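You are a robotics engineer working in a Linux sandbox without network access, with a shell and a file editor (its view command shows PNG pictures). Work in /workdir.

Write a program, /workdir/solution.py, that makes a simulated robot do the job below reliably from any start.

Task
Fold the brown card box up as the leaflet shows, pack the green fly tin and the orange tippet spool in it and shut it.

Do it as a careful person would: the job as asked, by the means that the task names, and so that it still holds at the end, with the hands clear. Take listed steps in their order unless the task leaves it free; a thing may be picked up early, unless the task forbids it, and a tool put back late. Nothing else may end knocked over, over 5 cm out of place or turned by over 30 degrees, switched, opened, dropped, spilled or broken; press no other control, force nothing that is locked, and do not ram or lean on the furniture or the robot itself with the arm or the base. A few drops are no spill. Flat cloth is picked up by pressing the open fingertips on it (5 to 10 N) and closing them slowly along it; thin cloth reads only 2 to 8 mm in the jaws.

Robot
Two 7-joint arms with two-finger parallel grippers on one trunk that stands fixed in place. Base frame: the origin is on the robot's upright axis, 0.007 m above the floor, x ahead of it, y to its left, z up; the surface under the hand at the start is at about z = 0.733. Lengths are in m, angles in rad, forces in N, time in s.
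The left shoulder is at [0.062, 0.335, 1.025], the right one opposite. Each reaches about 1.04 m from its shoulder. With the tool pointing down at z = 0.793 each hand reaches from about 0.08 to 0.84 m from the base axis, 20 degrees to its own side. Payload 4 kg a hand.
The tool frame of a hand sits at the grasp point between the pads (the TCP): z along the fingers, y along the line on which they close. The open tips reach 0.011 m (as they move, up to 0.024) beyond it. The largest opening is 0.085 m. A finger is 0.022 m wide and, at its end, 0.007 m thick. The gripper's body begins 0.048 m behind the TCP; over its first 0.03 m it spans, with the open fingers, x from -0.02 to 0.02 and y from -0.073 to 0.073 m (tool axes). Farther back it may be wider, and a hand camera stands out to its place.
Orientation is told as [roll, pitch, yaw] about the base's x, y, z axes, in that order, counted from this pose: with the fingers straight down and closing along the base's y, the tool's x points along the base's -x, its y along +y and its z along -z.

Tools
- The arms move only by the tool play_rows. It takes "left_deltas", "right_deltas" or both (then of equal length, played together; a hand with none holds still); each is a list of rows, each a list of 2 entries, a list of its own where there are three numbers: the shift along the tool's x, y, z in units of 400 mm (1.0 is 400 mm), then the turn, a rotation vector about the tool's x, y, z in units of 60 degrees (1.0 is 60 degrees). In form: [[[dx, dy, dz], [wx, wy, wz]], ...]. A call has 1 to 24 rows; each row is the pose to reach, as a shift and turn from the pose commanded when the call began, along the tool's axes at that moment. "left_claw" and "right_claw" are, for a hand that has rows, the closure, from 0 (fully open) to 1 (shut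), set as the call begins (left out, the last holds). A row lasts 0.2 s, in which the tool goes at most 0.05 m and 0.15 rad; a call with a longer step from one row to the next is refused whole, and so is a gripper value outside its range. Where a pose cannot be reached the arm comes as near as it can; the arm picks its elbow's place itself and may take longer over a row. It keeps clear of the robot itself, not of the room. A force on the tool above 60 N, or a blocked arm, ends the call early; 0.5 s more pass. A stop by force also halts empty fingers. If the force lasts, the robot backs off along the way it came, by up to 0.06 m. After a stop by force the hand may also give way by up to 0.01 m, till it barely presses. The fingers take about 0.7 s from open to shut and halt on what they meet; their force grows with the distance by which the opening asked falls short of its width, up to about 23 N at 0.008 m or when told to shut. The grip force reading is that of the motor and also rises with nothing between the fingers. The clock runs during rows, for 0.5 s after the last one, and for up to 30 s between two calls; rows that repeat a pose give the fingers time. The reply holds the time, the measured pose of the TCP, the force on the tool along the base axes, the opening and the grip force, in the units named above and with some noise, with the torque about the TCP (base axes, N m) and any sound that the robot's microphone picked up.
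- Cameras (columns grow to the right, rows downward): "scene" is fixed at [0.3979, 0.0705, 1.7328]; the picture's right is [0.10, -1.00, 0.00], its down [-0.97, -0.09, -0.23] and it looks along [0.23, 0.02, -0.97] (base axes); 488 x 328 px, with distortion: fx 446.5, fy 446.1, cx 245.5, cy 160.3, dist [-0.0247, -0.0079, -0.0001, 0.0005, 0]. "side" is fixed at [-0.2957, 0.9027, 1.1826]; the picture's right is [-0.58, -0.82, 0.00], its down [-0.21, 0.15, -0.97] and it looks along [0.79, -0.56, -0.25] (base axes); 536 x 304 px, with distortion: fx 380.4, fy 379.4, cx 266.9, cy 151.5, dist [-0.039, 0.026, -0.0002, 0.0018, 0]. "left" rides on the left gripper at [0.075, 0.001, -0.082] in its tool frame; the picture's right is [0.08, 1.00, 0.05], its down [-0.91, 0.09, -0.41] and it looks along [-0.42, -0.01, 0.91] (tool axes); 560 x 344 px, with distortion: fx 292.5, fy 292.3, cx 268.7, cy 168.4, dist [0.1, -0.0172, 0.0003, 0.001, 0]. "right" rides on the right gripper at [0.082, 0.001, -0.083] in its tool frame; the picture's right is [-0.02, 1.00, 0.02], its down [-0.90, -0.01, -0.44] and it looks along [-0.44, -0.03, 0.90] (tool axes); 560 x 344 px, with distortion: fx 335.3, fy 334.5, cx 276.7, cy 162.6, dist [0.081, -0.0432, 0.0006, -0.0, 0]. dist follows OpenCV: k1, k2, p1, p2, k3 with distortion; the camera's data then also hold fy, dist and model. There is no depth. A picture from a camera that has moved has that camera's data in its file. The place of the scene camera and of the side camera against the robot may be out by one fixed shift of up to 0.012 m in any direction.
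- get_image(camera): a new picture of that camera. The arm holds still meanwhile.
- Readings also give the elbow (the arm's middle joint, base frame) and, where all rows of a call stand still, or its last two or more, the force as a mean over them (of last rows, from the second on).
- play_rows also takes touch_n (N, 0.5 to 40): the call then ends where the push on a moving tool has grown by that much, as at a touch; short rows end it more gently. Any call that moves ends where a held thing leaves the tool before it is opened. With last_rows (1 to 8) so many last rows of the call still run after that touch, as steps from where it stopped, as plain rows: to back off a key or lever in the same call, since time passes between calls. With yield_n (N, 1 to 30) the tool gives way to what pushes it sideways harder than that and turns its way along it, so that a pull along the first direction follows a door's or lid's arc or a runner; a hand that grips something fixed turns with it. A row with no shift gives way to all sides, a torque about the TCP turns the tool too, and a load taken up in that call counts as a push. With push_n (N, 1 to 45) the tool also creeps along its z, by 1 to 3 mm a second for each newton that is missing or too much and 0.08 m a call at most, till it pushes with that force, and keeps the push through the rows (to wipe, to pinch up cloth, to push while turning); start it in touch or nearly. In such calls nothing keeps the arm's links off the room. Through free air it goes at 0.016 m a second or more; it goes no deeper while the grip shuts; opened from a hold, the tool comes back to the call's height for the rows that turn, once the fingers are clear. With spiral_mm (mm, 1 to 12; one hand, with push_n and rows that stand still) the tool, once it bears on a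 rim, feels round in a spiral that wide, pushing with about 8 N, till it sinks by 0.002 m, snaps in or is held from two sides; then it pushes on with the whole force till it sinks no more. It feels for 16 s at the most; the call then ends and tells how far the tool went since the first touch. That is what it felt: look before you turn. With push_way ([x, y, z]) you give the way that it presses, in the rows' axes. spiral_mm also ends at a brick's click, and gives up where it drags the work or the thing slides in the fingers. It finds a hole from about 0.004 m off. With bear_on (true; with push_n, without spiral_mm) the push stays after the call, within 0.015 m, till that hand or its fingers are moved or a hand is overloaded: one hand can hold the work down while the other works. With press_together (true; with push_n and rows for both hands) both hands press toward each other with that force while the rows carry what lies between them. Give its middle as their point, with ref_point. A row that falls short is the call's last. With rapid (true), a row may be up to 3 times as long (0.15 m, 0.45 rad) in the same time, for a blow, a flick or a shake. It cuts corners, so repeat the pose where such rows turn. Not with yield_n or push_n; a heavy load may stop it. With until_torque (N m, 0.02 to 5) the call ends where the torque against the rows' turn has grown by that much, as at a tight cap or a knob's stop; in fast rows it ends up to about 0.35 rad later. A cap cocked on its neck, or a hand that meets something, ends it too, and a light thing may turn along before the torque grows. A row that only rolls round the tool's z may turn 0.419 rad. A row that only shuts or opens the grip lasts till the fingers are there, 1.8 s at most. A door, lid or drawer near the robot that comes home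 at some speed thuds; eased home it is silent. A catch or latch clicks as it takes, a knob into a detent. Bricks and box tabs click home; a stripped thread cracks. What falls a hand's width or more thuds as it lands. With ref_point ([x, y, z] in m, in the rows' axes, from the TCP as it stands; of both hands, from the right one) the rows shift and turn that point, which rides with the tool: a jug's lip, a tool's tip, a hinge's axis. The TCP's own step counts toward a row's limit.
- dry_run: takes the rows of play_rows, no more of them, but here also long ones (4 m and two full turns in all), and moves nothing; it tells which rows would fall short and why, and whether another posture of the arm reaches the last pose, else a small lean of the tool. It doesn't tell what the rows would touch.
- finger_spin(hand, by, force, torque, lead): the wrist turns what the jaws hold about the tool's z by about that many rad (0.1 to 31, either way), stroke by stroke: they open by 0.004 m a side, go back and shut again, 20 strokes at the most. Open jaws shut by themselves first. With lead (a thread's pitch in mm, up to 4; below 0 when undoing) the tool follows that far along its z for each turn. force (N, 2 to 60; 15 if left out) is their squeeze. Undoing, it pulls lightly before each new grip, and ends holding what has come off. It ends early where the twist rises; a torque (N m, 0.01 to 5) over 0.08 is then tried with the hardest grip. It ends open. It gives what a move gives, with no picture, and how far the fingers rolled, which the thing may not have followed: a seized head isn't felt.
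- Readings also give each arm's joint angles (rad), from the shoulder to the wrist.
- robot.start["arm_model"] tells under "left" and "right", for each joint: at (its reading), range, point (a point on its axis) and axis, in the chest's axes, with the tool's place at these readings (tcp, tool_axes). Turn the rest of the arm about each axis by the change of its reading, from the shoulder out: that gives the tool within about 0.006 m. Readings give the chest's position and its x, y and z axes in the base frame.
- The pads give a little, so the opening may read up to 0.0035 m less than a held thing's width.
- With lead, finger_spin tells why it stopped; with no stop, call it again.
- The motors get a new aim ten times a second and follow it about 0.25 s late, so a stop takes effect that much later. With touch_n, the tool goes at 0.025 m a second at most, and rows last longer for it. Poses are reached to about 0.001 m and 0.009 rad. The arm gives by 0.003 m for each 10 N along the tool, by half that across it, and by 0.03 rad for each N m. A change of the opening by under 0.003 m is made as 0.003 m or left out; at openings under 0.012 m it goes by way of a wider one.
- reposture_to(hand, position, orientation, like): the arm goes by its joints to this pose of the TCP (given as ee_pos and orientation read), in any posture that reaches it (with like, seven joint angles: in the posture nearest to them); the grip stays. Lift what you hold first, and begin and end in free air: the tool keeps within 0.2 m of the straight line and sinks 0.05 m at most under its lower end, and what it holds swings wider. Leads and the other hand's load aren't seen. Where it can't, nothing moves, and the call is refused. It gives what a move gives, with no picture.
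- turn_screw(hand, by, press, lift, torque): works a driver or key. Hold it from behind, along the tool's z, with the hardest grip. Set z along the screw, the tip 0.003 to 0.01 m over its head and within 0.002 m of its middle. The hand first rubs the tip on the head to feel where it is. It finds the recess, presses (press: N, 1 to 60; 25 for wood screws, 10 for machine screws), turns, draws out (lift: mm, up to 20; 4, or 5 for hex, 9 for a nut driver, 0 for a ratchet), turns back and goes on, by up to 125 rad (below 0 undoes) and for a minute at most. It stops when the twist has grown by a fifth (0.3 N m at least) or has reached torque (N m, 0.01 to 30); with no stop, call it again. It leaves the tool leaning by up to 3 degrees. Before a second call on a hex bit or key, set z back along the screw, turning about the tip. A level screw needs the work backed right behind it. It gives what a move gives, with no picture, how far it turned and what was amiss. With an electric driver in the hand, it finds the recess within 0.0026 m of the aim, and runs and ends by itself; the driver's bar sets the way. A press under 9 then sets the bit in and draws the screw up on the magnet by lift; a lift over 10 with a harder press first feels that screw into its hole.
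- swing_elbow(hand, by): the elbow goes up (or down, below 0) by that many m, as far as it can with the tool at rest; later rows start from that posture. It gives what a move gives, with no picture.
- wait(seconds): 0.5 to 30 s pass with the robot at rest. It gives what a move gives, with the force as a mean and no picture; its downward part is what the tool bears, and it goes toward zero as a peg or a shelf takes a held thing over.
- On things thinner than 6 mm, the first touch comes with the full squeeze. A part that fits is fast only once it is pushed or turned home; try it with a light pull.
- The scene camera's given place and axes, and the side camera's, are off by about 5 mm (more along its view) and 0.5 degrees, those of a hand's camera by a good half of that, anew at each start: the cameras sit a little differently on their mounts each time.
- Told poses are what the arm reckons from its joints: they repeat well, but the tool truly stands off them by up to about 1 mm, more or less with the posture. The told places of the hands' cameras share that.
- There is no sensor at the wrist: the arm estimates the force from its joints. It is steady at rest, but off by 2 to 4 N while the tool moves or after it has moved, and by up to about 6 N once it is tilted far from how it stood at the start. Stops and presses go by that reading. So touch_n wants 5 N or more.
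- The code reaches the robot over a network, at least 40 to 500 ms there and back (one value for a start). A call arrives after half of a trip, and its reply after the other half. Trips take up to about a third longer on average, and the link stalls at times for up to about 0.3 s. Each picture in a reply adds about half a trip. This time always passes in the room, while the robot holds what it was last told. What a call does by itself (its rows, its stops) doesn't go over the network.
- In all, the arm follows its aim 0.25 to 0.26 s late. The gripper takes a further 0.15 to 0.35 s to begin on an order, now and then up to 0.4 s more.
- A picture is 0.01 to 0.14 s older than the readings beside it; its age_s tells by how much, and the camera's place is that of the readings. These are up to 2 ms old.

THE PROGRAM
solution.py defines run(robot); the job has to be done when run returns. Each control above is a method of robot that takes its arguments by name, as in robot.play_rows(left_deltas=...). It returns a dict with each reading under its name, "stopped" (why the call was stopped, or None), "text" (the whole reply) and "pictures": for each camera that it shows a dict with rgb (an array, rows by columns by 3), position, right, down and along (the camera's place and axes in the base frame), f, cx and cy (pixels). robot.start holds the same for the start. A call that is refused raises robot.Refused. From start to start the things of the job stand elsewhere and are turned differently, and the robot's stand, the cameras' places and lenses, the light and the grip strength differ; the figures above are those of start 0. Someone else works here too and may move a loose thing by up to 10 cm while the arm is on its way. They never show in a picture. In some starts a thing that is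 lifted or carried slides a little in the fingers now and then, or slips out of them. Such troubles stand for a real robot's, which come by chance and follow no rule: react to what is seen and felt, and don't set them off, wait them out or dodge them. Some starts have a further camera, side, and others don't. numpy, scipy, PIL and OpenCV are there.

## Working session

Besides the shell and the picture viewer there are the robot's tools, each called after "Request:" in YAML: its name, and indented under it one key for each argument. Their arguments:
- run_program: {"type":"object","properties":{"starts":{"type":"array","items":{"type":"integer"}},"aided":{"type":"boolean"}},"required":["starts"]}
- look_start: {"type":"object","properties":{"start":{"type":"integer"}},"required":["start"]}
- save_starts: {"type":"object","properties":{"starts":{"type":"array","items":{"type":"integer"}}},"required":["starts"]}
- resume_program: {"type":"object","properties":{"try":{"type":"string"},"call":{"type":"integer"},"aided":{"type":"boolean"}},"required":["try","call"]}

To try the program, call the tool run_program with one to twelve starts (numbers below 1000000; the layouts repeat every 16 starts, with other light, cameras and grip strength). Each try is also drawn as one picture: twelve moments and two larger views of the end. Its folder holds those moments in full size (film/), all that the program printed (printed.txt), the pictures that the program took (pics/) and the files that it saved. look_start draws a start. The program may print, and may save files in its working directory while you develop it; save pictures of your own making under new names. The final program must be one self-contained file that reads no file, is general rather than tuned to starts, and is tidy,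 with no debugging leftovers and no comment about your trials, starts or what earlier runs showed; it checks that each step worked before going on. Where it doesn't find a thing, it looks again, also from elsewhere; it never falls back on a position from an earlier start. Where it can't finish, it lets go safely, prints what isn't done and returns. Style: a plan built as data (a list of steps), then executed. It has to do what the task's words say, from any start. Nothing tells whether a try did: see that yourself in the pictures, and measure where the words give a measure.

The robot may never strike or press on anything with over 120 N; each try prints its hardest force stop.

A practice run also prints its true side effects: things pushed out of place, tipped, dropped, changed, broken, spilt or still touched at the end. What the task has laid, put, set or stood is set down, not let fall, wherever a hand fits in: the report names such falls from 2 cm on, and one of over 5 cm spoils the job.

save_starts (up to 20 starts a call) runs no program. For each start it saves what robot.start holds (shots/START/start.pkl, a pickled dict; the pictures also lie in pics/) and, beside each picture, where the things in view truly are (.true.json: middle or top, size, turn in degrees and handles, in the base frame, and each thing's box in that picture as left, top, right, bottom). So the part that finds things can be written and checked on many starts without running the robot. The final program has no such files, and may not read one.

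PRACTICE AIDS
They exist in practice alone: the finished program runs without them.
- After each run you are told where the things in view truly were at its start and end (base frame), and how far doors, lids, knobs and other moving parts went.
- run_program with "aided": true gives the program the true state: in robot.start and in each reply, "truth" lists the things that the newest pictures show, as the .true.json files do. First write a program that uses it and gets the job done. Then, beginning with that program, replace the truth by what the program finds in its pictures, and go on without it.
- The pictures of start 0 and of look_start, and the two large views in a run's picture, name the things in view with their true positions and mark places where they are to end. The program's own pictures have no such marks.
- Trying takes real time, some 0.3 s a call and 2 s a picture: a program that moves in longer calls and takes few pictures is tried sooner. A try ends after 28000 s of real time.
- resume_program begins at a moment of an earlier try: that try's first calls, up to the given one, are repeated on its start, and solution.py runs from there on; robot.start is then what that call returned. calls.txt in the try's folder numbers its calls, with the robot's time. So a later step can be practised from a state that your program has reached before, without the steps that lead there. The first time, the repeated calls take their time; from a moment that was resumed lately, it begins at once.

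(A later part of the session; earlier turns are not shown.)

```bash
cd /workdir && cat s2/g_job.py
```

```text
# ---------------------------------------------------------------- the job

TABLE_GUESS = 0.74
PRESSED_TIP_HEIGHT = 6.4
HAND_CAMERA_SLACK = vec(2, 2, 2, 0.25, 0.25, 0.25, 1)
CAMERA_SLACK = {"left": HAND_CAMERA_SLACK, "right": HAND_CAMERA_SLACK, "scene": vec(8, 8, 10, 0.6, 0.6, 0.6, 1)}
VIEWPOINTS = {"tray": [(-100, 120, 10), (100, 120, 10)], "ends": [(-100, 120, 10), (190, 120, 10)],
              "lid": [(-100, 120, 10), (240, 120, 10)], "open": [(-100, 120, 10), (130, 205, 10)],
              "shut": [(-110, 130, 35), (110, 130, 35)]}


def on_back(angle, along, off=-CARD / 2):
    """(y, z) of a point so far along the straight back wall and lid at this angle, and so far off their middle."""
    return 64 + along * cos(angle) - off * sin(angle), CARD / 2 + along * sin(angle) + off * cos(angle)


class Job(Hands):
    """What is known of the box and the things, and the ways to look at them and work on them."""

    def __init__(self, robot):
        super().__init__(robot, Frame(vec(0.5, 0, TABLE_GUESS), -90))
        self.robot = robot
        self.fixes = {camera: np.zeros(7) for camera in CAMERA_SLACK}
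        self.angles = dict.fromkeys(PANELS, 0.0)
        self.seen, self.edge, self.obstacles, self.work_place = {}, None, None, None
        self.attempt, self.surveyed, self.placed, self.held = 0, False, False, None

    # Looking

    def view(self, camera):
        picture = self.robot.get_image(camera=camera)["pictures"][camera]
        return View(camera, picture, self.fixes[camera], self.arms.balls())

    def adopt(self, box):
        self.frame, self.angles = box.frame, box.angles

    def clear_view(self):
        """Takes both arms out to the sides, high over the table."""
        for hand, side in HANDS.items():
            place = vec(0.45 - 0.06 * self.attempt, side * (0.48 + 0.05 * self.attempt), self.frame.origin[2] + 0.3)
            self.arms.reposture(hand, (place, axes_from(vec(0, -0.1 * side, -1), vec(0, side, 0))))
        return self.view("scene")

    def stand_back(self, viewpoint):
        """Lifts both hands to where their cameras see the box from its two ends."""
        rise, across = {}, {}
        for end, (y, z, lean) in zip((FRONT, BACK), VIEWPOINTS[viewpoint]):
            here, attitude = self.aimed(end)
            rise[end] = [Leg(here + attitude[:, 2] / attitude[2, 2] * max(z - 20 - here[2], 0) * [1, 0.6, 1], attitude, 200)]
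            across[end] = [Leg(vec(0, y, z), leaning(end, lean), 240)]
        try:
            self.move({end: rise[end] + across[end] for end in rise}, {FRONT: 0, BACK: 0})
        except Hitch:
            self.move(across)
        for hand in sorted(self.arms.adrift):
            self.arms.reposture(hand, self.arms.aim[hand])

    def look(self, viewpoint, expected):
        """Finds the box anew, and the angles of the panels that were worked on; if need be from overhead first."""
        box = Box(self.frame, self.angles).folded(expected)
        for lost in (False, True):
            if lost:
                scene = self.clear_view()
                box = fit_box(search_table(box, scene, range(-45, 46, 3)), [scene], {})
                self.frame = box.frame
            self.stand_back(viewpoint)
            views = [self.view(hand) for hand in HANDS]
            for view in views:
                view.keep_to_table(self.edge)
            found = track_box(box, views, list(expected))
            if outline_share(found, views) > 0.85:
                return self.adopt(found)
        raise Hitch("the box is not in sight")

    def folded(self, viewpoint, limits):
        """Whether these panels stand within these angles."""
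        self.look(viewpoint, {name: np.mean(span) for name, span in limits.items()})
        return all(low <= self.angles[name] <= high for name, (low, high) in limits.items())

    def locked(self):
        """Whether the front stands as a double wall whose tabs were heard to click."""
        upright = self.folded("ends", {"front wall": (82, 98), "inner wall": (60, 120), "wall top": (60, 120)})
        if upright:
            self.angles.update(dict.fromkeys(families(["front wall", "near side", "far side"]), 89.0))
        return upright and self.arms.clicks > 0

    def is_shut(self):
        """Whether the lid lies flush, as it does only while its tucked flap holds it."""
        self.angles["flap"] = 88.0
        return self.folded("shut", {"back wall": (81, 96), "lid": (85, 99)})

    def survey(self):
        """Finds the blank, feels the table's height and sets the cameras right against the blank's outline."""
        self.fixes = {camera: np.zeros(7) for camera in CAMERA_SLACK}
        scene = self.clear_view()
        box = fit_box(search_table(Box(self.frame, {}), scene, range(0, 360, 3)), [scene], {})
        if outline_share(box, [scene]) < 0.6:
            raise Hitch("the blank is not in sight")
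        middle = box.frame.place((0, 50, 0))
        middle[0] = min(middle[0], 0.56)
        self.frame = Frame(middle, 90 * np.sign(box.frame.axes[1, 1]))

        def views_from(near, apart, height, turn, lean):
            ways = {end: vec(sin(turn), end * cos(turn), 0) for end in (FRONT, BACK)}
            self.move({end: self.over(end, vec(near, end * apart, height), axes_from(-UP - way * tan(lean), way))
                       for end, way in ways.items()}, {FRONT: 0, BACK: 0})
            return [self.view(hand) for hand in HANDS]

        views = views_from(60, 150, 150, 28, 0) + views_from(0, 180, 150, 5, -12) + views_from(-20, 130, 130, -35, 12)
        box = fit_box(box, views, {}, 10, (40, 30, 20, 12, 8, 5))
        self.frame = Frame(vec(*middle[:2], box.frame.origin[2]), self.frame.heading)
        self.go(BACK, *self.pressing(BACK, self.frame.local(box.frame.place((0, 30, 0)))))
        if self.force(BACK)[2] < 5:
            raise Hitch("the table is not where it was seen")
        height = self.frame.place(self.tip(BACK) - PRESSED_TIP_HEIGHT * UP)[2]
        self.go(BACK, *self.letting_go(BACK))
        box = Box(Frame(vec(*box.frame.origin[:2], height), box.frame.heading), {})
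        self.adopt(fit_box(box, views + [scene], CAMERA_SLACK, 0, (16, 12, 8, 6, 5, 4, 4)))
        self.edge = table_edge(scene, height)
        self.seen = {name: find_thing(scene, name, height) for name in THINGS}
        self.obstacles = clutter(scene, Box(self.frame, {}), self.edge, self.sightings())
        self.surveyed = min(outline_share(Box(self.frame, {}), [view]) for view in views + [scene]) > 0.6

    def blank_found(self):
        return self.surveyed

    def sightings(self):
        return [sighting for sighting in self.seen.values() if sighting]

    # Making room

    def lay_ready(self):
        """Chooses the place for folding, sets aside what is in the way and slides the blank there."""
        shoulders = {hand: model.points[1] for hand, model in self.arms.model.items()}
        path = work_path(self.frame, self.edge, self.obstacles, self.sightings(), shoulders)
        self.work_place = path[-1]
        for name, sighting in self.seen.items():
            if sighting and in_the_way(sighting, path):
                self.set_aside(name, path)
        self.slide(path)

    def slide(self, path):
        """Slides the box under both hands' fingertips, which go a little farther as the card lags behind them."""
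        self.frame = path[-1]
        tracks = {end: self.drag_track(end, path) for end in (FRONT, BACK)}
        self.move({end: self.pressing(end, track[0], depth=8) for end, track in tracks.items()}, {FRONT: 0, BACK: 0})
        goals = {end: self.tip(end) + 1.1 * (track[-1] - track[0]) for end, track in tracks.items()}
        self.move({end: [self.shifted(end, spot - track[0], 60) for spot in track] for end, track in tracks.items()})
        self.move({end: [self.shifted(end, (goal - self.tip(end)) * [1.5, 1.5, 0], 30)] for end, goal in goals.items()})

    def drag_track(self, end, path):
        """The way of a spot far out on this end of the blank that stays over the table and within reach."""
        def flaws(spot):
            places = [frame.place(spot) for frame in path[::6]]
            return sum(self.edge.local(place)[0] > -45
                       or not self.reachable(end, self.frame.local(place) + 50 * UP, leaning(end, 25)) for place in places)

        rows = {FRONT: (0,) if self.angles["front wall"] else (-150, -90, -30), BACK: (205, 150, 90)}[end]
        spot = min(((x, y, 0) for y in rows for x in (0, 40, -40)), key=flaws)
        return [self.frame.local(frame.place(spot)) for frame in path]

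    def displacement(self):
        ends = [(0, -120, 0), (0, 230, 0)]
        return np.abs((self.work_place.local(self.frame.place(ends)) - ends) * [1, 0.7, 0]).max()

    def lies_ready(self):
        self.look("ends", {})
        self.placed = self.work_place is not None and self.displacement() < 12 + 4 * self.attempt
        return self.placed

    def keep_in_place(self):
        """Slides the box back if it has wandered off, as long as its lid lies flat to be pressed on."""
        for _ in range(2):
            if self.placed and self.angles["back wall"] < 5 and self.displacement() > 20:
                self.slide(drag_path(self.frame, self.work_place, 0))
                self.let_go()
                self.look("ends", {})

    def set_aside(self, name, path):
        """Puts a thing down at the nearest free spot in easy reach that the blank's path leaves alone."""
        end = self.pick(name)
        sighting, shoulder = self.seen[name], self.arms.model[self.hand(end)].points[1]
        others = np.array([*self.obstacles, *(other.middle for other in self.sightings() if other is not sighting)])

        def cost(spot):
            gaps = [1000 * np.linalg.norm(others - point, axis=1).min() - radius_of(sighting)
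                    for point in np.linspace(sighting.middle, spot, 6)]
            excess = vec(50 - gaps[-1], min(gaps[0], 30) - min(gaps), self.edge.local(spot)[0] + 70,
                         5 * (1000 * np.linalg.norm((spot - shoulder)[:2]) - 700))
            return (1000 * np.linalg.norm(spot - sighting.middle) + 10 * np.maximum(excess, 0).sum()
                    + 1000 * in_the_way(sighting._replace(middle=spot), path, 60))

        steps = np.arange(-0.24, 0.25, 0.02)
        spot = min((sighting.middle + vec(x, y, 0) for x in steps for y in steps), key=cost)
        self.carry(end, self.shifted(end, self.frame.local(spot) - self.frame.local(sighting.middle), 120))
        self.set_down(end, name, 0)

    # Folding

    def hook_push(self):
        return min(16 + 3 * self.attempt, 22)

    def fold_side(self, name):
        """Folds a side so far over that it springs back to upright."""
        out = PANELS[name].out
        fold = Fold(PANELS[name].hinge + vec(0, 12, 0), out, 55.3, leaning(BACK, 20, 5.2 * out[0]), 72)
        self.hold(FRONT, vec(0, -15, 0) - 45 * out)
        if self.angles[name] < 60:
            self.lift_edge(BACK, fold, self.angles[name], 65, self.hook_push())
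        else:
            astride = fold.hinge + out * fold.length * cos(self.angles[name]) + 40 * UP
            self.go(BACK, *self.over(BACK, astride, fold.attitude), opening=30)
        self.crease(BACK, fold._replace(opening=30), 147 + 2 * self.attempt, 8)

    def fold_ear(self, name):
        """Sweeps the ear round while the holding hand backs its side up, then pinches it till the crease sets."""
        end, side = int(PANELS[name].out[1]), PANELS[PANELS[name].parent].out[0]
        gap = 23 - 4 * self.attempt

        def leg(inward, outward, opening, height=23, sideways=0):
            """Places the inner finger's pad so far in from the side and out from the ear's crease."""
            tip = vec(side * (91.5 - inward + opening / 2), end * (71.6 + outward), height)
            return Leg(tip, leaning(end, 12, side * sideways), 70 if height < 50 else 150)

        self.go(end, Leg(vec(side * 60, end * 130, 100), leaning(end, 12), 240), opening=52)
        self.hold(-end, (side * 54, -end * 30), 20)
        splay = min(self.angles[name], -10)
        behind = leg(60 * sin(splay) - 26, 44 * cos(1.3 * splay), 52, sideways=-4)
        sweep = [(44 * sin(splay) - 10, 44 * cos(1.3 * splay)), (-12, 43), (6, 42), (19, 36), (27, 26), (32, 10),
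                 (34, -12), (36, -35)]
        self.go(end, *self.over(end, behind.tip, behind.attitude, 85))
        for first in (0, 3, 5):
            self.go(end, *[leg(*place, 52) for place in sweep[first:first + 3 - (first == 3)]])
        self.go(end, leg(gap - 2.5, -35, gap), opening=gap)
        self.arms.wait(6)
        self.go(end, *[leg(gap - 2.5, -35, gap)] * 2, leg(34, -33, 38), leg(32, -10, 38), leg(26, 10, 38),
                leg(22, 14, 38, 85), opening=38)

    def raise_front(self):
        """Lifts the inner wall's edge, grips that wall and carries the front wall up by it."""
        def leg(y, z, lean, ahead=0, speed=60):
            return midway(FRONT, y, z, lean, speed, ahead, lengthwise)

        def carried(wall, lean):
            return leg(-64 - 58.6 * cos(wall) - 24 * sin(lean), 1.5 + 58.6 * sin(wall) + 24 * cos(lean), lean, 0, 50)

        self.go(FRONT, leg(-160, 110, 4, 0, 200), opening=60)
        self.hold(BACK, (0, -5))
        self.hook(FRONT, Fold(vec(0, -122, 0), vec(0, -1, 0), 56.5, lengthwise(FRONT, 5), 60), 0, 50, self.hook_push() - 2)
        self.go(FRONT, leg(-186, self.aimed(FRONT)[0][2], 4, -30))
        self.follow(BACK)
        self.go(FRONT, leg(-192, 30, 40, -30, 100), leg(-186, 7, 40, -30), leg(-166, 7, 40, -30))
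        self.go(FRONT, *[leg(-158, 16, 40, -13)] * 4, opening=26)
        self.go(FRONT, carried(4, 42))
        self.grip_card(FRONT)
        for wall, lean in [(20, 32), (40, 22), (60, 12), (85, 4)]:
            self.go(FRONT, carried(wall, lean))
        self.arms.wait(4)
        self.go(FRONT, carried(58, 10))
        self.grip(FRONT, 46)
        self.go(FRONT, leg(-112, 125, 10, 0, 150))

    def grip_card(self, end):
        self.grip(end, 0)
        if not 1.2 < self.width(end) < 9:
            raise Hitch("the card is not between the fingers")

    def roll_inner_wall(self):
        """Rolls the inner wall over the ears, pressing close to its crease, and draws its tabs to the slots."""
        self.go(FRONT, midway(FRONT, -180, 60, 30, 150), midway(FRONT, -145, 60, 30, 100))
        for place in [(-105, 74, 30), (-80, 84, 30), (-56, 82, 28), (-36, 74, 22)]:
            self.go(FRONT, midway(FRONT, *place, 50))
        for place in [(-47, 65, 20), (-53, 60, 18), (-55, 53, 16), (-54, 46, 14), (-51, 41, 12), (-47, 36, 8),
                      (-44, 31, 3), (-43, 25, 0)]:
            self.go(FRONT, midway(FRONT, *place, 40, -11))
        self.bear({BACK: vec(np.nan, np.nan, 40)}, 1)
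        for place in [(-39, 12, -2), (-36, 5, -2), (-46, 5, -2)]:
            self.go(FRONT, midway(FRONT, *place, 40, -11))
        for place in [(-54, 6, -3), (-60, 7, -5), (-66, 9, -8), (-70, 11, -8), (-74, 12, -8)]:
            self.move({FRONT: [midway(FRONT, *place, 40, -11)] * 2, BACK: [self.shifted(BACK, vec(0, 2, 0), 20)]})
        self.move({FRONT: [midway(FRONT, -55, 11, -8, 40, -11), midway(FRONT, -45, 12, -2, 40, -11)],
                   BACK: [self.shifted(BACK, vec(0, -10, 5), 15)]})
        self.go(FRONT, midway(FRONT, -40, 40, 0, 80, -11), midway(FRONT, -45, 72, 5, 80, -11))

    def lock_inner_wall(self):
        """Brings the tabs into their slots and presses the wall's top till they click."""
        self.go(FRONT, midway(FRONT, -190, 120, 25, 240))
        self.hold(BACK, (0, 52))
        if self.angles["front wall"] < 80:
            self.roll_inner_wall()
        self.follow(BACK)
        for x in (0, -48, 48):
            if x == 0 or self.arms.clicks < 2:
                above = Leg(vec(x, -50, 70), leaning(FRONT, 5), 100)
                self.go(FRONT, *self.over(FRONT, *above[:2], 70), Leg(vec(x, -50, 43 - 4 * self.attempt), above.attitude, 15))
                self.arms.wait(2)
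                self.go(FRONT, above)

    def fold_wing(self, name):
        out = PANELS[name].out
        fold = Fold(PANELS[name].hinge + vec(0, 198, 0), out, 46, leaning(BACK, 22), 0)
        self.go(BACK, Leg(vec(140 * out[0], 240, 90), fold.attitude, 240))
        self.hold(FRONT, (-25 * out[0], 170), 15)
        self.hook(BACK, fold, 0, 60, self.hook_push())
        self.crease(BACK, fold, 165 + 4 * self.attempt, 7 + 8 * self.attempt)

    def fold_flap(self):
        """Folds the flap only a little past square, so that it keeps the spring that holds the lid shut."""
        fold = Fold(PANELS["flap"].hinge, PANELS["flap"].out, 46.2, leaning(BACK, 0), 0)
        self.go(BACK, Leg(vec(0, 290, 100), leaning(BACK, 0), 240))
        self.hold(FRONT, (0, 145), 15)
        self.hook(BACK, fold, 0, 60, self.hook_push())
        self.crease(BACK, fold._replace(attitude=leaning(BACK, 3)), 103, 0.5)

    def raise_back(self):
        """Lifts the lid by a wing, gets under it and pushes the back wall upright."""
        slant = self.angles["near wing"] - 92

        def at_wing(angle, off=20, speed=80):
            tip = vec(87 - off * tan(slant), *on_back(angle, 124 + 0.6 * (off - 20), off))
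            return Leg(tip, leaning(BACK, 33 - 1.1 * angle, -slant), speed)

        self.hold(FRONT, (-40, 0))
        if self.angles["back wall"] < 14:
            self.go(BACK, *self.over(BACK, *at_wing(0, 60)[:2]), at_wing(0), opening=26)
            self.grip_card(BACK)
            self.go(BACK, *[at_wing(angle) for angle in (10, 20, 30, 40, 50)])
            self.arms.wait(3)
            self.go(BACK, *[at_wing(angle) for angle in (40, 30, 21)])
            self.grip(BACK, 26)
            self.go(BACK, at_wing(20, 70, 150), midway(BACK, 285, 150, 30, 200))
        self.go(BACK, *self.over(BACK, *midway(BACK, 285, 30, 35)[:2], 140), midway(BACK, 221, 15, 35, 120), opening=0)
        push = [(12, 157, 35), (22, 157, 35), (35, 157, 35), (48, 157, 35), (60, 157, 35), (72, 157, 32),
                (84, 157, 30), (87, 145, 30), (91, 90, 30)]
        legs = [midway(BACK, *on_back(angle, along), lean, 70) for angle, along, lean in push]
        self.go(BACK, *legs)
        self.arms.wait(4)
        self.go(BACK, *[leg._replace(speed=130) for leg in legs[:1:-1]], midway(BACK, 265, 90, 25, 200))

    # Packing

    def reachable(self, end, tip, attitude):
        model, pose = self.arms.model[self.hand(end)], self.pose(end, tip, attitude)
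        joints, miss = model.inverse(pose, model.posture(pose))
        return miss < 0.001 and model.margin(joints) > 0.3

    def grasp_attitude(self, end, name):
        """Square to the thing's sides and as upright as the arm's reach allows."""
        sighting = self.seen[name]
        way = vec(0, end, 0) if THINGS[name].round else sighting.way @ self.frame.axes
        ways = sorted([way, -way], key=lambda way: -end * way[1]) + [vec(-1, 0, 0)] * THINGS[name].round
        for lean in (0, -10, 10, -20) + (20,) * (end == FRONT):
            for way in ways:
                attitude = axes_from(-UP - way * tan(lean), way)
                if all(self.reachable(end, self.frame.local(sighting.middle) + z * UP, attitude) for z in (0, 60)):
                    return attitude
        raise Hitch(f"the {name} is out of reach")

    def pick(self, name):
        """Takes a thing with the hand on its side, after a close look, and lifts it a little."""
        level = self.frame.origin[2]
        sighting = self.seen[name] = self.seen[name] or find_thing(self.clear_view(), name, level)
        if not sighting:
            raise Hitch(f"the {name} is not in sight")
        end = BACK if self.frame.local(sighting.middle)[1] > 50 else FRONT
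        travel = 200 if self.angles["back wall"] > 10 else 110
        self.go(-end, *self.over(-end, vec(0, 50 - end * 230, travel), leaning(-end, 10), travel))
        for _ in range(4):
            attitude = self.grasp_attitude(end, name)
            self.go(end, *self.over(end, self.frame.local(sighting.middle) + 60 * UP, attitude, travel), opening=85)
            before, travel = sighting, 0
            sighting = self.seen[name] = find_thing(self.view(self.hand(end)), name, level)
            if not sighting:
                raise Hitch(f"the {name} is not where it was")
            if np.linalg.norm(sighting.middle - before.middle) < 0.006:
                break
        attitude, middle = self.grasp_attitude(end, name), self.frame.local(sighting.middle)
        tip = middle + UP * (2 - corner(attitude, -UP)[2]) - attitude[:, 2] * (tip_reach(sighting.width) - tip_reach(85))
        self.go(end, Leg(tip + 20 * UP, attitude, 80))
        self.go(end, Leg(tip, attitude, 25), touch_n=10)
        self.grip(end, 0)
        if abs(self.width(end) - sighting.width) > 9:
            raise Hitch(f"the {name} is not in the fingers")
        self.arms.opening[self.hand(end)], self.held = self.width(end), (end, name)
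        self.carry(end, self.shifted(end, 10 * UP, 40))
        return end

    def carry(self, end, *legs):
        self.go(end, *legs)
        if self.width(end) < self.arms.opening[self.hand(end)] - 8:
            raise Hitch("the thing has slipped out of the fingers")

    def set_down(self, end, name, level):
        tip, attitude = self.aimed(end)
        low = vec(*tip[:2], level + 1.5 - corner(attitude, -UP)[2])
        self.carry(end, Leg(low + 8 * UP, attitude, 70), Leg(low, attitude, 20))
        self.grip(end, self.width(end) + 9)
        self.held = None
        self.seen[name] = self.seen[name]._replace(middle=self.frame.place(vec(*tip[:2], 0)))
        self.go(end, self.shifted(end, 25 * UP, 50), self.shifted(end, 85 * UP, 150))

    def pack(self, name, across):
        """Sets a thing down on the floor, so far from the box's middle plane."""
        end = self.pick(name)
        (x, y, _), attitude = self.aimed(end)
        level = leaning(end, -np.degrees(np.arcsin(attitude[2, 0])))
        if end == BACK:
            way = [Leg(vec(-175, along, 120), leaning(BACK, 15, 12), 130) for along in (max(y - 80, 240), 50)]
        else:
            way = [Leg(vec(0.85 * x, 0.85 * y, 85), attitude, 130)]
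        self.carry(end, Leg(vec(x, y, 30), attitude, 80), *way, Leg(vec(across, 5, 85), level, 130))
        self.set_down(end, name, CARD)

    def nudge_tin(self):
        """Pushes the tin toward the far side, to leave room for the spool and the fingers."""
        x, y, _ = self.frame.local(self.seen["tin"].middle)
        upright = leaning(FRONT, 0)
        start, stop = vec(x + self.seen["tin"].width / 2 + 24, y, 7), vec(-9, y, 7)
        self.go(FRONT, *self.over(FRONT, start, upright), opening=0)
        self.go(FRONT, Leg(stop, upright, 25), Leg(stop, upright, 25), Leg(stop + vec(8, 0, 0), upright, 40))

    def lies_inside(self, name, low, high):
        self.look("open", {})
        self.go(FRONT, Leg(vec(0, 10, 110), leaning(FRONT, 0), 200), opening=85)
        self.seen[name] = find_thing(self.view(self.hand(FRONT)), name, self.frame.origin[2] + CARD / 1000)
        if not self.seen[name]:
            return False
        x, y, _ = self.frame.local(self.seen[name].middle)
        return low <= x <= high and abs(y - 3) < 25

    # Shutting

    def shut(self):
        """One hand tips the lid over and spans its back edge; the other tucks the flap in and presses it home."""
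        def pushing(y, z, speed):
            return midway(BACK, y, z, 32, speed, 50, lengthwise)

        def spanning(y, z, lean):
            return midway(BACK, y, z, lean, 40, -42.5, lengthwise)

        wall = self.angles["back wall"]
        behind = on_back(wall - 8, 157)
        self.move({FRONT: self.over(FRONT, *midway(FRONT, -76, 53, 33)[:2]) + [midway(FRONT, -65, 53, 33, 30)],
                   BACK: [pushing(260, 200, 200), pushing(260, behind[1], 200), pushing(*behind, 120)]},
                  {FRONT: 0, BACK: 85})
        self.go(BACK, *[pushing(*on_back(angle, 155), 90) for angle in np.linspace(wall, 84, 4)])
        for angle in (0, 20, 40, 55):
            along = 90 - angle / 4
            self.go(BACK, pushing(62 - along * sin(angle) + 1.5 * cos(angle),
                                  56.7 + along * cos(angle) + 1.5 * sin(angle), 60))
        self.go(BACK, spanning(74, 52, 32), spanning(66, 51, 32))
        self.go(FRONT, midway(FRONT, -100, 55, 33, 100), midway(FRONT, -105, 120, 20, 120),
                midway(FRONT, -74, 109, 15, 100))
        tuck = [((-68, 99), (66, 51, 32)), ((-60, 92), (65, 51, 32)), ((-52, 86), (64, 50, 32)),
                ((-44, 81), (63, 49, 32)), ((-44, 73), (63, 46, 31)), ((-46, 66), (63, 44, 28)),
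                ((-53, 66), (63, 43, 24)), ((-60, 66), (64, 43, 21))]
        for front, back in tuck:
            self.move({FRONT: [midway(FRONT, *front, 15, 30)], BACK: [spanning(*back)]})
        self.go(FRONT, midway(FRONT, -66, 68, 15), midway(FRONT, -66, 95, 15, 100), midway(FRONT, -35, 95, 25, 100))
        self.go(FRONT, midway(FRONT, -32, 68, 25, 25))
        self.arms.wait(8)
        self.go(BACK, spanning(75, 50, 24), spanning(190, 130, 25)._replace(speed=150))

    def let_go(self):
        """Puts down what a hand holds, frees the card and takes the load off both hands."""
        if self.held:
            end, name = self.held
            self.held = None
            try:
                self.go(end, self.shifted(end, -self.tip(end)[2] * UP, 25), touch_n=8)
            except Hitch:
                pass
            self.grip(end, min(self.width(end) + 12, 85))
            self.seen[name] = None
        for end in (FRONT, BACK):
            if self.width(end) > 1.2 > self.arms.opening[self.hand(end)]:
                self.grip(end, min(self.width(end) + 22, 85))
        self.move({end: self.letting_go(end) for end in (FRONT, BACK)})
```

```bash
cd /workdir && cat s2/a_geom.py s2/b_arms.py s2/c_box.py s2/h_plan.py
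```

```text
"""Folds the card mailer box, packs the fly tin and the tippet spool in it and shuts it.

Poses of the base frame are in metres. Places on the box are in millimetres of the box's own frame,
angles in degrees. The hand at the box's front end is called FRONT, the one at its lid end BACK.
"""
from collections import namedtuple
from itertools import product

import cv2
import numpy as np
from scipy.spatial.transform import Rotation

# ---------------------------------------------------------------- geometry

UP = np.array([0.0, 0.0, 1.0])
FINGERS_DOWN = np.diag([-1.0, 1.0, -1.0])
HANDS = {"left": 1, "right": -1}
FRONT, BACK = -1, 1


def vec(*values):
    return np.array(values, float)


def unit(v):
    return v / np.linalg.norm(v, axis=-1, keepdims=True)


def cos(degrees):
    return np.cos(np.radians(degrees))


def sin(degrees):
    return np.sin(np.radians(degrees))


def tan(degrees):
    return np.tan(np.radians(degrees))


def rotation(vector):
    return cv2.Rodrigues(np.asarray(vector, float))[0]


def rotation_vector(matrix):
    return Rotation.from_matrix(matrix).as_rotvec()


def axes_from(z, x):
    """Right-handed axes with the given z and with x as near as can be to the given one."""
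    z = unit(z)
    x = unit(x - z * (x @ z))
    return np.column_stack([x, np.cross(z, x), z])


class Frame:
    """A frame on the table in mm, with y along the heading and x to the side where the robot is."""

    def __init__(self, origin, heading):
        self.origin, self.heading = np.array(origin, float), heading
        y = vec(cos(heading), sin(heading), 0)
        x = np.cross(y, UP)
        self.axes = np.column_stack([x if x[0] < 0 else -x, y, UP])

    def place(self, points):
        return self.origin + np.asarray(points, float) @ self.axes.T / 1000

    def local(self, points):
        return (points - self.origin) @ self.axes * 1000

    def moved(self, shift, turn=0.0):
        return Frame(self.place(shift), self.heading + turn)


# ---------------------------------------------------------------- the arms

class ArmModel:
    """Forward and inverse kinematics of one arm in the base frame."""

    def __init__(self, start, hand):
        model = start["arm_model"][hand]
        chest, axes = np.array(start["chest position"]), np.array(start["chest axes"])
        self.at = np.array(model["at"])
        self.low, self.high = np.array(model["range"]).T
        self.points = chest + np.array(model["point"]) @ axes
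        self.axes = np.array([unit(a) for a in model["axis"]]) @ axes
        self.tcp = chest + np.array(model["tcp"]) @ axes
        self.tool = (np.array(model["tool_axes"]) @ axes).T

    def forward(self, joints):
        """Tool position and axes, and the joints' points and axes."""
        turn, shift, points, axes = np.eye(3), np.zeros(3), [], []
        for point, axis, angle in zip(self.points, self.axes, joints - self.at):
            points.append(turn @ point + shift)
            axes.append(turn @ axis)
            turn = turn @ rotation(axis * angle)
            shift = points[-1] - turn @ point
        return turn @ self.tcp + shift, turn @ self.tool, np.array(points), np.array(axes)

    def inverse(self, pose, seed, upright=0.0):
        """Joints near the seed for a pose, and the miss; `upright` draws the elbow over the arm."""
        joints = np.array(seed, float)
        for _ in range(60):
            position, tool, points, axes = self.forward(joints)
            error = np.r_[pose[0] - position, 0.3 * rotation_vector(pose[1] @ tool.T)]
            jacobian = np.vstack([np.cross(axes, position - points).T, 0.3 * axes.T])
            inverse = jacobian.T @ np.linalg.inv(jacobian @ jacobian.T + 1e-4 * np.eye(6))
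            wish = -upright * joints * [0, 0, 1, 0, 0, 0, 0]
            step = inverse @ (error - jacobian @ wish) + wish
            joints = np.clip(joints + step / max(1.0, np.abs(step).max() / 0.4), self.low, self.high)
            if np.abs(step).max() < 1e-3:
                break
        return joints, np.linalg.norm(error)

    def margin(self, joints):
        return min((joints - self.low).min(), (self.high - joints).min())

    def posture(self, pose):
        """The elbow-up joints for a pose."""
        seeds = [vec(0, 0.7, 0, 1.4, 0, 1.0, roll) for roll in (0.0, -2.0, 2.0)]
        found = [self.inverse(pose, seed, upright=1.0) for seed in seeds]
        return min(found, key=lambda f: 100 * f[1] - self.margin(f[0]))[0]


class Hitch(Exception):
    """A step did not go as planned."""


def tip_reach(opening):
    """How far the fingertips reach beyond the TCP at this opening (mm)."""
    return np.sqrt(57.5 ** 2 - (opening / 2 - 5.7) ** 2) - 33.0


def hand_balls(opening):
    """Rows of (centre, radius) in mm of the tool frame that cover a hand."""
    tip, half = tip_reach(opening), opening / 2
    finger = [(x, half + 6, tip - back, 9) for x in (-6, 6) for back in range(6, 45, 8)]
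    finger += [(0, half + 16, tip - 45, 16), (0, 0.3 * half + 38, -52, 24), (0, 15, -60, 24)]
    body = [(0, 0, -100, 48), (0, 0, -150, 52), (75, 0, -100, 35)]
    return np.array(body + [(x, side * y, z, radius) for x, y, z, radius in finger for side in (-1, 1)])


def between(a, b, step, turn=0.14):
    """Evenly spaced poses from a (left out) to b."""
    swing = rotation_vector(a[1].T @ b[1])
    count = int(np.ceil(max(1, np.linalg.norm(b[0] - a[0]) / step, np.linalg.norm(swing) / turn)))
    return [(a[0] + (b[0] - a[0]) * k / count, a[1] @ rotation(swing * k / count))
            for k in range(1, count + 1)]


class Arms:
    """Moves the hands through absolute poses of the base frame and keeps the latest readings."""

    def __init__(self, robot):
        self.robot = robot
        self.reading = robot.start
        self.model = {hand: ArmModel(robot.start, hand) for hand in ("left", "right")}
        self.aim = {hand: self.pose(hand) for hand in self.model}
        self.opening = {hand: self.width(hand) for hand in self.model}
        self.clicks, self.adrift = 0, set()

    def pose(self, hand):
        turn = Rotation.from_euler("xyz", self.reading[hand + "_orientation"]).as_matrix()
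        return np.array(self.reading[hand + "_ee_pos"]), turn @ FINGERS_DOWN

    def joints(self, hand):
        return np.array(self.reading[hand + "_joint angles"])

    def width(self, hand):
        return 1000 * self.reading[hand + "_gripper_width"]

    def force(self, hand):
        return np.array(self.reading.get(hand + "_mean force", self.reading[hand + "_contact_force"]))

    def balls(self):
        """Rows of (centre, radius) that cover both arms and hands."""
        balls = []
        for hand, model in self.model.items():
            position, tool = self.pose(hand)
            balls += [vec(*(position + tool @ ball[:3]), ball[3]) for ball in hand_balls(self.width(hand)) / 1000]
            joints = [*model.forward(self.joints(hand))[2][[1, 3, 5]], position - 0.2 * tool[:, 2]]
            balls += [vec(*point, 0.065) for a, b in zip(joints, joints[1:]) for point in np.linspace(a, b, 9)]
        return np.array(balls)

    def take(self, reply):
        self.reading = reply
        self.clicks += reply["text"].count("click")

    def play(self, rows, openings, **options):
        """Plays the rows of one or both hands so that they end together."""
        count = max(map(len, rows.values()))
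        rows = {hand: [poses[((k + 1) * len(poses) - 1) // count] for k in range(count)]
                for hand, poses in rows.items()}
        for first in range(0, count, 24):
            call = dict(options)
            for hand, poses in rows.items():
                origin, axes = self.aim[hand]
                call[hand + "_deltas"] = [
                    [(axes.T @ (position - origin) / 0.4).tolist(),
                     (rotation_vector(axes.T @ tool) / (np.pi / 3)).tolist()]
                    for position, tool in poses[first:first + 24]]
                if first == 0 and hand in openings:
                    call[hand + "_claw"] = float(np.clip(1 - openings[hand] / 85, 0, 1))
            self.take(self.robot.play_rows(**call))
            for hand, poses in rows.items():
                self.aim[hand] = poses[first:first + 24][-1]
            short = [hand for hand in rows if hand + " hand out of reach" in self.reading["text"]]
            if self.reading["stopped"] or short:
                self.adrift |= set(self.model if self.reading["stopped"] else short)
                self.aim.update({hand: self.pose(hand) for hand in (self.model if self.reading["stopped"] else short)})
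                raise Hitch(self.reading["stopped"] or "out of reach")

    def wait(self, seconds):
        self.take(self.robot.wait(seconds=seconds))

    def reposture(self, hand, pose):
        """Goes to the pose by the joints, into the elbow-up posture."""
        orientation = Rotation.from_matrix(pose[1] @ FINGERS_DOWN).as_euler("xyz")
        self.take(self.robot.reposture_to(hand=hand, position=pose[0].tolist(), orientation=orientation.tolist(),
                                          like=self.model[hand].posture(pose).tolist()))
        self.aim[hand] = self.pose(hand) if self.reading["stopped"] else pose
        self.adrift.discard(hand)


# ---------------------------------------------------------------- the box

Panel = namedtuple("Panel", "parent hinge out outline")
CARD = 3.0
SIDES = {"far": -1, "near": 1}


def blank_panels():
    """The flat blank: each panel's parent, a point of its crease, its way out from there and its outline."""
    def across(parent, start, end, width, end_width):
        outline = [(width, start), (end_width, end), (-end_width, end), (-width, start)]
        return Panel(parent, vec(0, start, 0), vec(0, np.sign(end), 0), outline)

    panels = {
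        "floor": across(None, -64, 64, 91.5, 91.5),
        "front wall": across("floor", -64, -119.3, 92.5, 92.5),
        "wall top": across("front wall", -119.3, -126.2, 89, 88.5),
        "inner wall": across("wall top", -126.2, -178.5, 88.5, 86),
        "back wall": across("floor", 64, 119.2, 90, 90),
        "lid": across("back wall", 119.2, 237.3, 87.5, 87.5),
        "flap": across("lid", 237.3, 283.5, 81, 70),
    }
    ear = [(92.5, 60.6), (144.6, 60.6), (144.6, 104), (134, 120), (92.5, 120)]
    wing = [(87, 123), (98, 129), (119, 148), (133, 178), (133, 212), (87, 230)]
    wall = [(91.5, -60.6), (146.8, -60.6), (146.8, 60.6), (91.5, 60.6)]
    for name, side in SIDES.items():
        out = vec(side, 0, 0)
        panels[name + " side"] = Panel("floor", 91.5 * out, out, np.multiply(wall, (side, 1)))
        panels[name + " wing"] = Panel("lid", 87 * out, out, np.multiply(wing, (side, 1)))
        for end_name, end in (("front", -1), ("back", 1)):
            panels[f"{name} {end_name} ear"] = Panel(
                name + " side", vec(0, 60.6 * end, 0), vec(0, end, 0), np.multiply(ear, (side, end)))
    return panels


PANELS = blank_panels()


def panel_solids():
    """Each panel's bounding planes, and rows of (panel, point, edge normal, face normal) along all rims."""
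    planes, rims = [], []
    for index, panel in enumerate(PANELS.values()):
        corners = np.array([vec(x, y, 0) for x, y in panel.outline])
        bounds = [vec(0, 0, 1, CARD), vec(0, 0, -1, 0)]
        for a, b in zip(corners, np.roll(corners, -1, axis=0)):
            normal = unit(np.cross(b - a, UP))
            normal *= np.sign(normal @ (a - corners.mean(0)))
            bounds.append(vec(*normal, normal @ a))
            count = int(np.linalg.norm(b - a) / 5)
            for point in np.linspace(a, b, 2 * count + 1)[1::2]:
                rims += [vec(index, *point, *normal, *-UP), vec(index, *(point + CARD * UP), *normal, *UP)]
        planes.append(bounds + bounds[-1:] * (8 - len(bounds)))
    return np.array(planes), np.array(rims)


PLANES, RIMS = panel_solids()
RIM_PANEL = RIMS[:, 0].astype(int)


def families(names):
    """These panels and all that hang from them."""
    children = [child for child, panel in PANELS.items() if panel.parent in names]
    return set(names) | families(children) if children else set(names)


class Box:
    """The box at one place with its creases at given angles; the frame lies under the floor's middle."""

    def __init__(self, frame, angles):
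        self.frame, self.angles = frame, {**dict.fromkeys(PANELS, 0.0), **angles}
        placed = {None: (frame.axes, 1000 * frame.origin)}
        for name, panel in PANELS.items():
            turn, shift = placed[panel.parent]
            x, y, _ = panel.out * np.radians(self.angles[name])
            folded = turn @ rotation([y, -x, 0])
            placed[name] = folded, shift + (turn - folded) @ (panel.hinge + CARD / 2 * UP)
        self.turns, self.shifts = map(np.array, zip(*(placed[name] for name in PANELS)))

    def folded(self, angles):
        return Box(self.frame, {**self.angles, **angles})

    def turned(self, rims, column):
        return np.einsum("nij,nj->ni", self.turns[RIM_PANEL[rims]], RIMS[rims, column:column + 3])

    def points(self, rims):
        return (self.turned(rims, 1) + self.shifts[RIM_PANEL[rims]]) / 1000

    def first_hit(self, eye, rays):
        """How far each ray from the eye goes before it meets card."""
        normals = np.einsum("pij,pkj->kpi", self.turns, PLANES[..., :3])
        gaps = PLANES[..., 3].T / 1000 + (normals * (self.shifts / 1000 - eye)).sum(-1)
        slopes = normals @ rays.T + 1e-12
        reach = gaps[..., None] / slopes
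        enter = np.where(slopes < 0, reach, 0).max(0)
        leave = np.where(slopes > 0, reach, np.inf).min(0)
        return np.where(enter < leave, enter, np.inf).min(0)

    def contour(self, eye, names=PANELS):
        """The rim points seen as outlines from the eye, their outward ways, and which have no card behind."""
        rims = np.flatnonzero(np.array([name in names for name in PANELS])[RIM_PANEL])
        sight, edge, face = self.points(rims) - eye, self.turned(rims, 4), self.turned(rims, 7)
        on_edge, on_face = (sight * edge).sum(1), (sight * face).sum(1)
        keep = on_edge * on_face < 0
        outward = unit((edge * np.abs(on_face)[:, None] + face * np.abs(on_edge)[:, None])[keep])
        close, wide = (self.first_hit(eye, unit(sight[keep] + aside * outward)) for aside in (0.0008, 0.0035))
        seen = np.minimum(close, wide) > np.linalg.norm(sight[keep], axis=1) + 0.012
        return rims[keep][seen], outward[seen], np.isinf(np.minimum(close, wide)[seen])


# ---------------------------------------------------------------- the plan

Step = namedtuple("Step", "goal action check")
EARS = [name for end in ("front", "back") for name in PANELS if name.endswith(end + " ear")]
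PLAN = [
    Step("blank found", (Job.survey,), (Job.blank_found,)),
    Step("blank laid ready", (Job.lay_ready,), (Job.lies_ready,)),
    *[Step(side + " side up", (Job.fold_side, side + " side"),
           (Job.folded, "tray", {side + " side": (84.5, 100), side + " front ear": (-50, 50), side + " back ear": (-50, 50)}))
      for side in ("near", "far")],
    *[Step(name + " in", (Job.fold_ear, name), (Job.folded, "tray", {name: (66, 110)})) for name in EARS],
    Step("front wall up", (Job.raise_front,),
         (Job.folded, "tray", {"front wall": (22, 68), "inner wall": (-25, 55), "wall top": (-35, 45)})),
    Step("inner wall locked", (Job.lock_inner_wall,), (Job.locked,)),
    *[Step(name + " up", (Job.fold_wing, name), (Job.folded, "lid", {name: (88, 106)}))
      for name in ("far wing", "near wing")],
    Step("flap up", (Job.fold_flap,), (Job.folded, "lid", {"flap": (35, 80)})),
    Step("back wall up", (Job.raise_back,), (Job.folded, "open", {"back wall": (25, 65), "lid": (-20, 20)})),
    Step("tin packed", (Job.pack, "tin", -26), (Job.lies_inside, "tin", -60, 10)),
    Step("tin moved up", (Job.nudge_tin,), (Job.lies_inside, "tin", -60, -40)),
    Step("spool packed", (Job.pack, "spool", 27), (Job.lies_inside, "spool", 0, 55)),
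    Step("lid shut", (Job.shut,), (Job.is_shut,)),
]
TRIES = 3


def carry_out(job, step):
    """Tries a step until its check says that it worked."""
    def attempt(method, *arguments):
        try:
            return method(job, *arguments)
        except (Hitch, job.robot.Refused, ValueError, cv2.error) as trouble:
            print(f"{step.goal}: {trouble}")
            return None

    for job.attempt in range(TRIES):
        attempt(Job.keep_in_place)
        attempt(*step.action)
        attempt(Job.let_go)
        if attempt(*step.check):
            return True
    return False


def run(robot):
    job = Job(robot)
    for index, step in enumerate(PLAN):
        if not carry_out(job, step):
            print("Not done: " + ", ".join(rest.goal for rest in PLAN[index:]))
            return
    print("The box is folded, packed and shut.")
```

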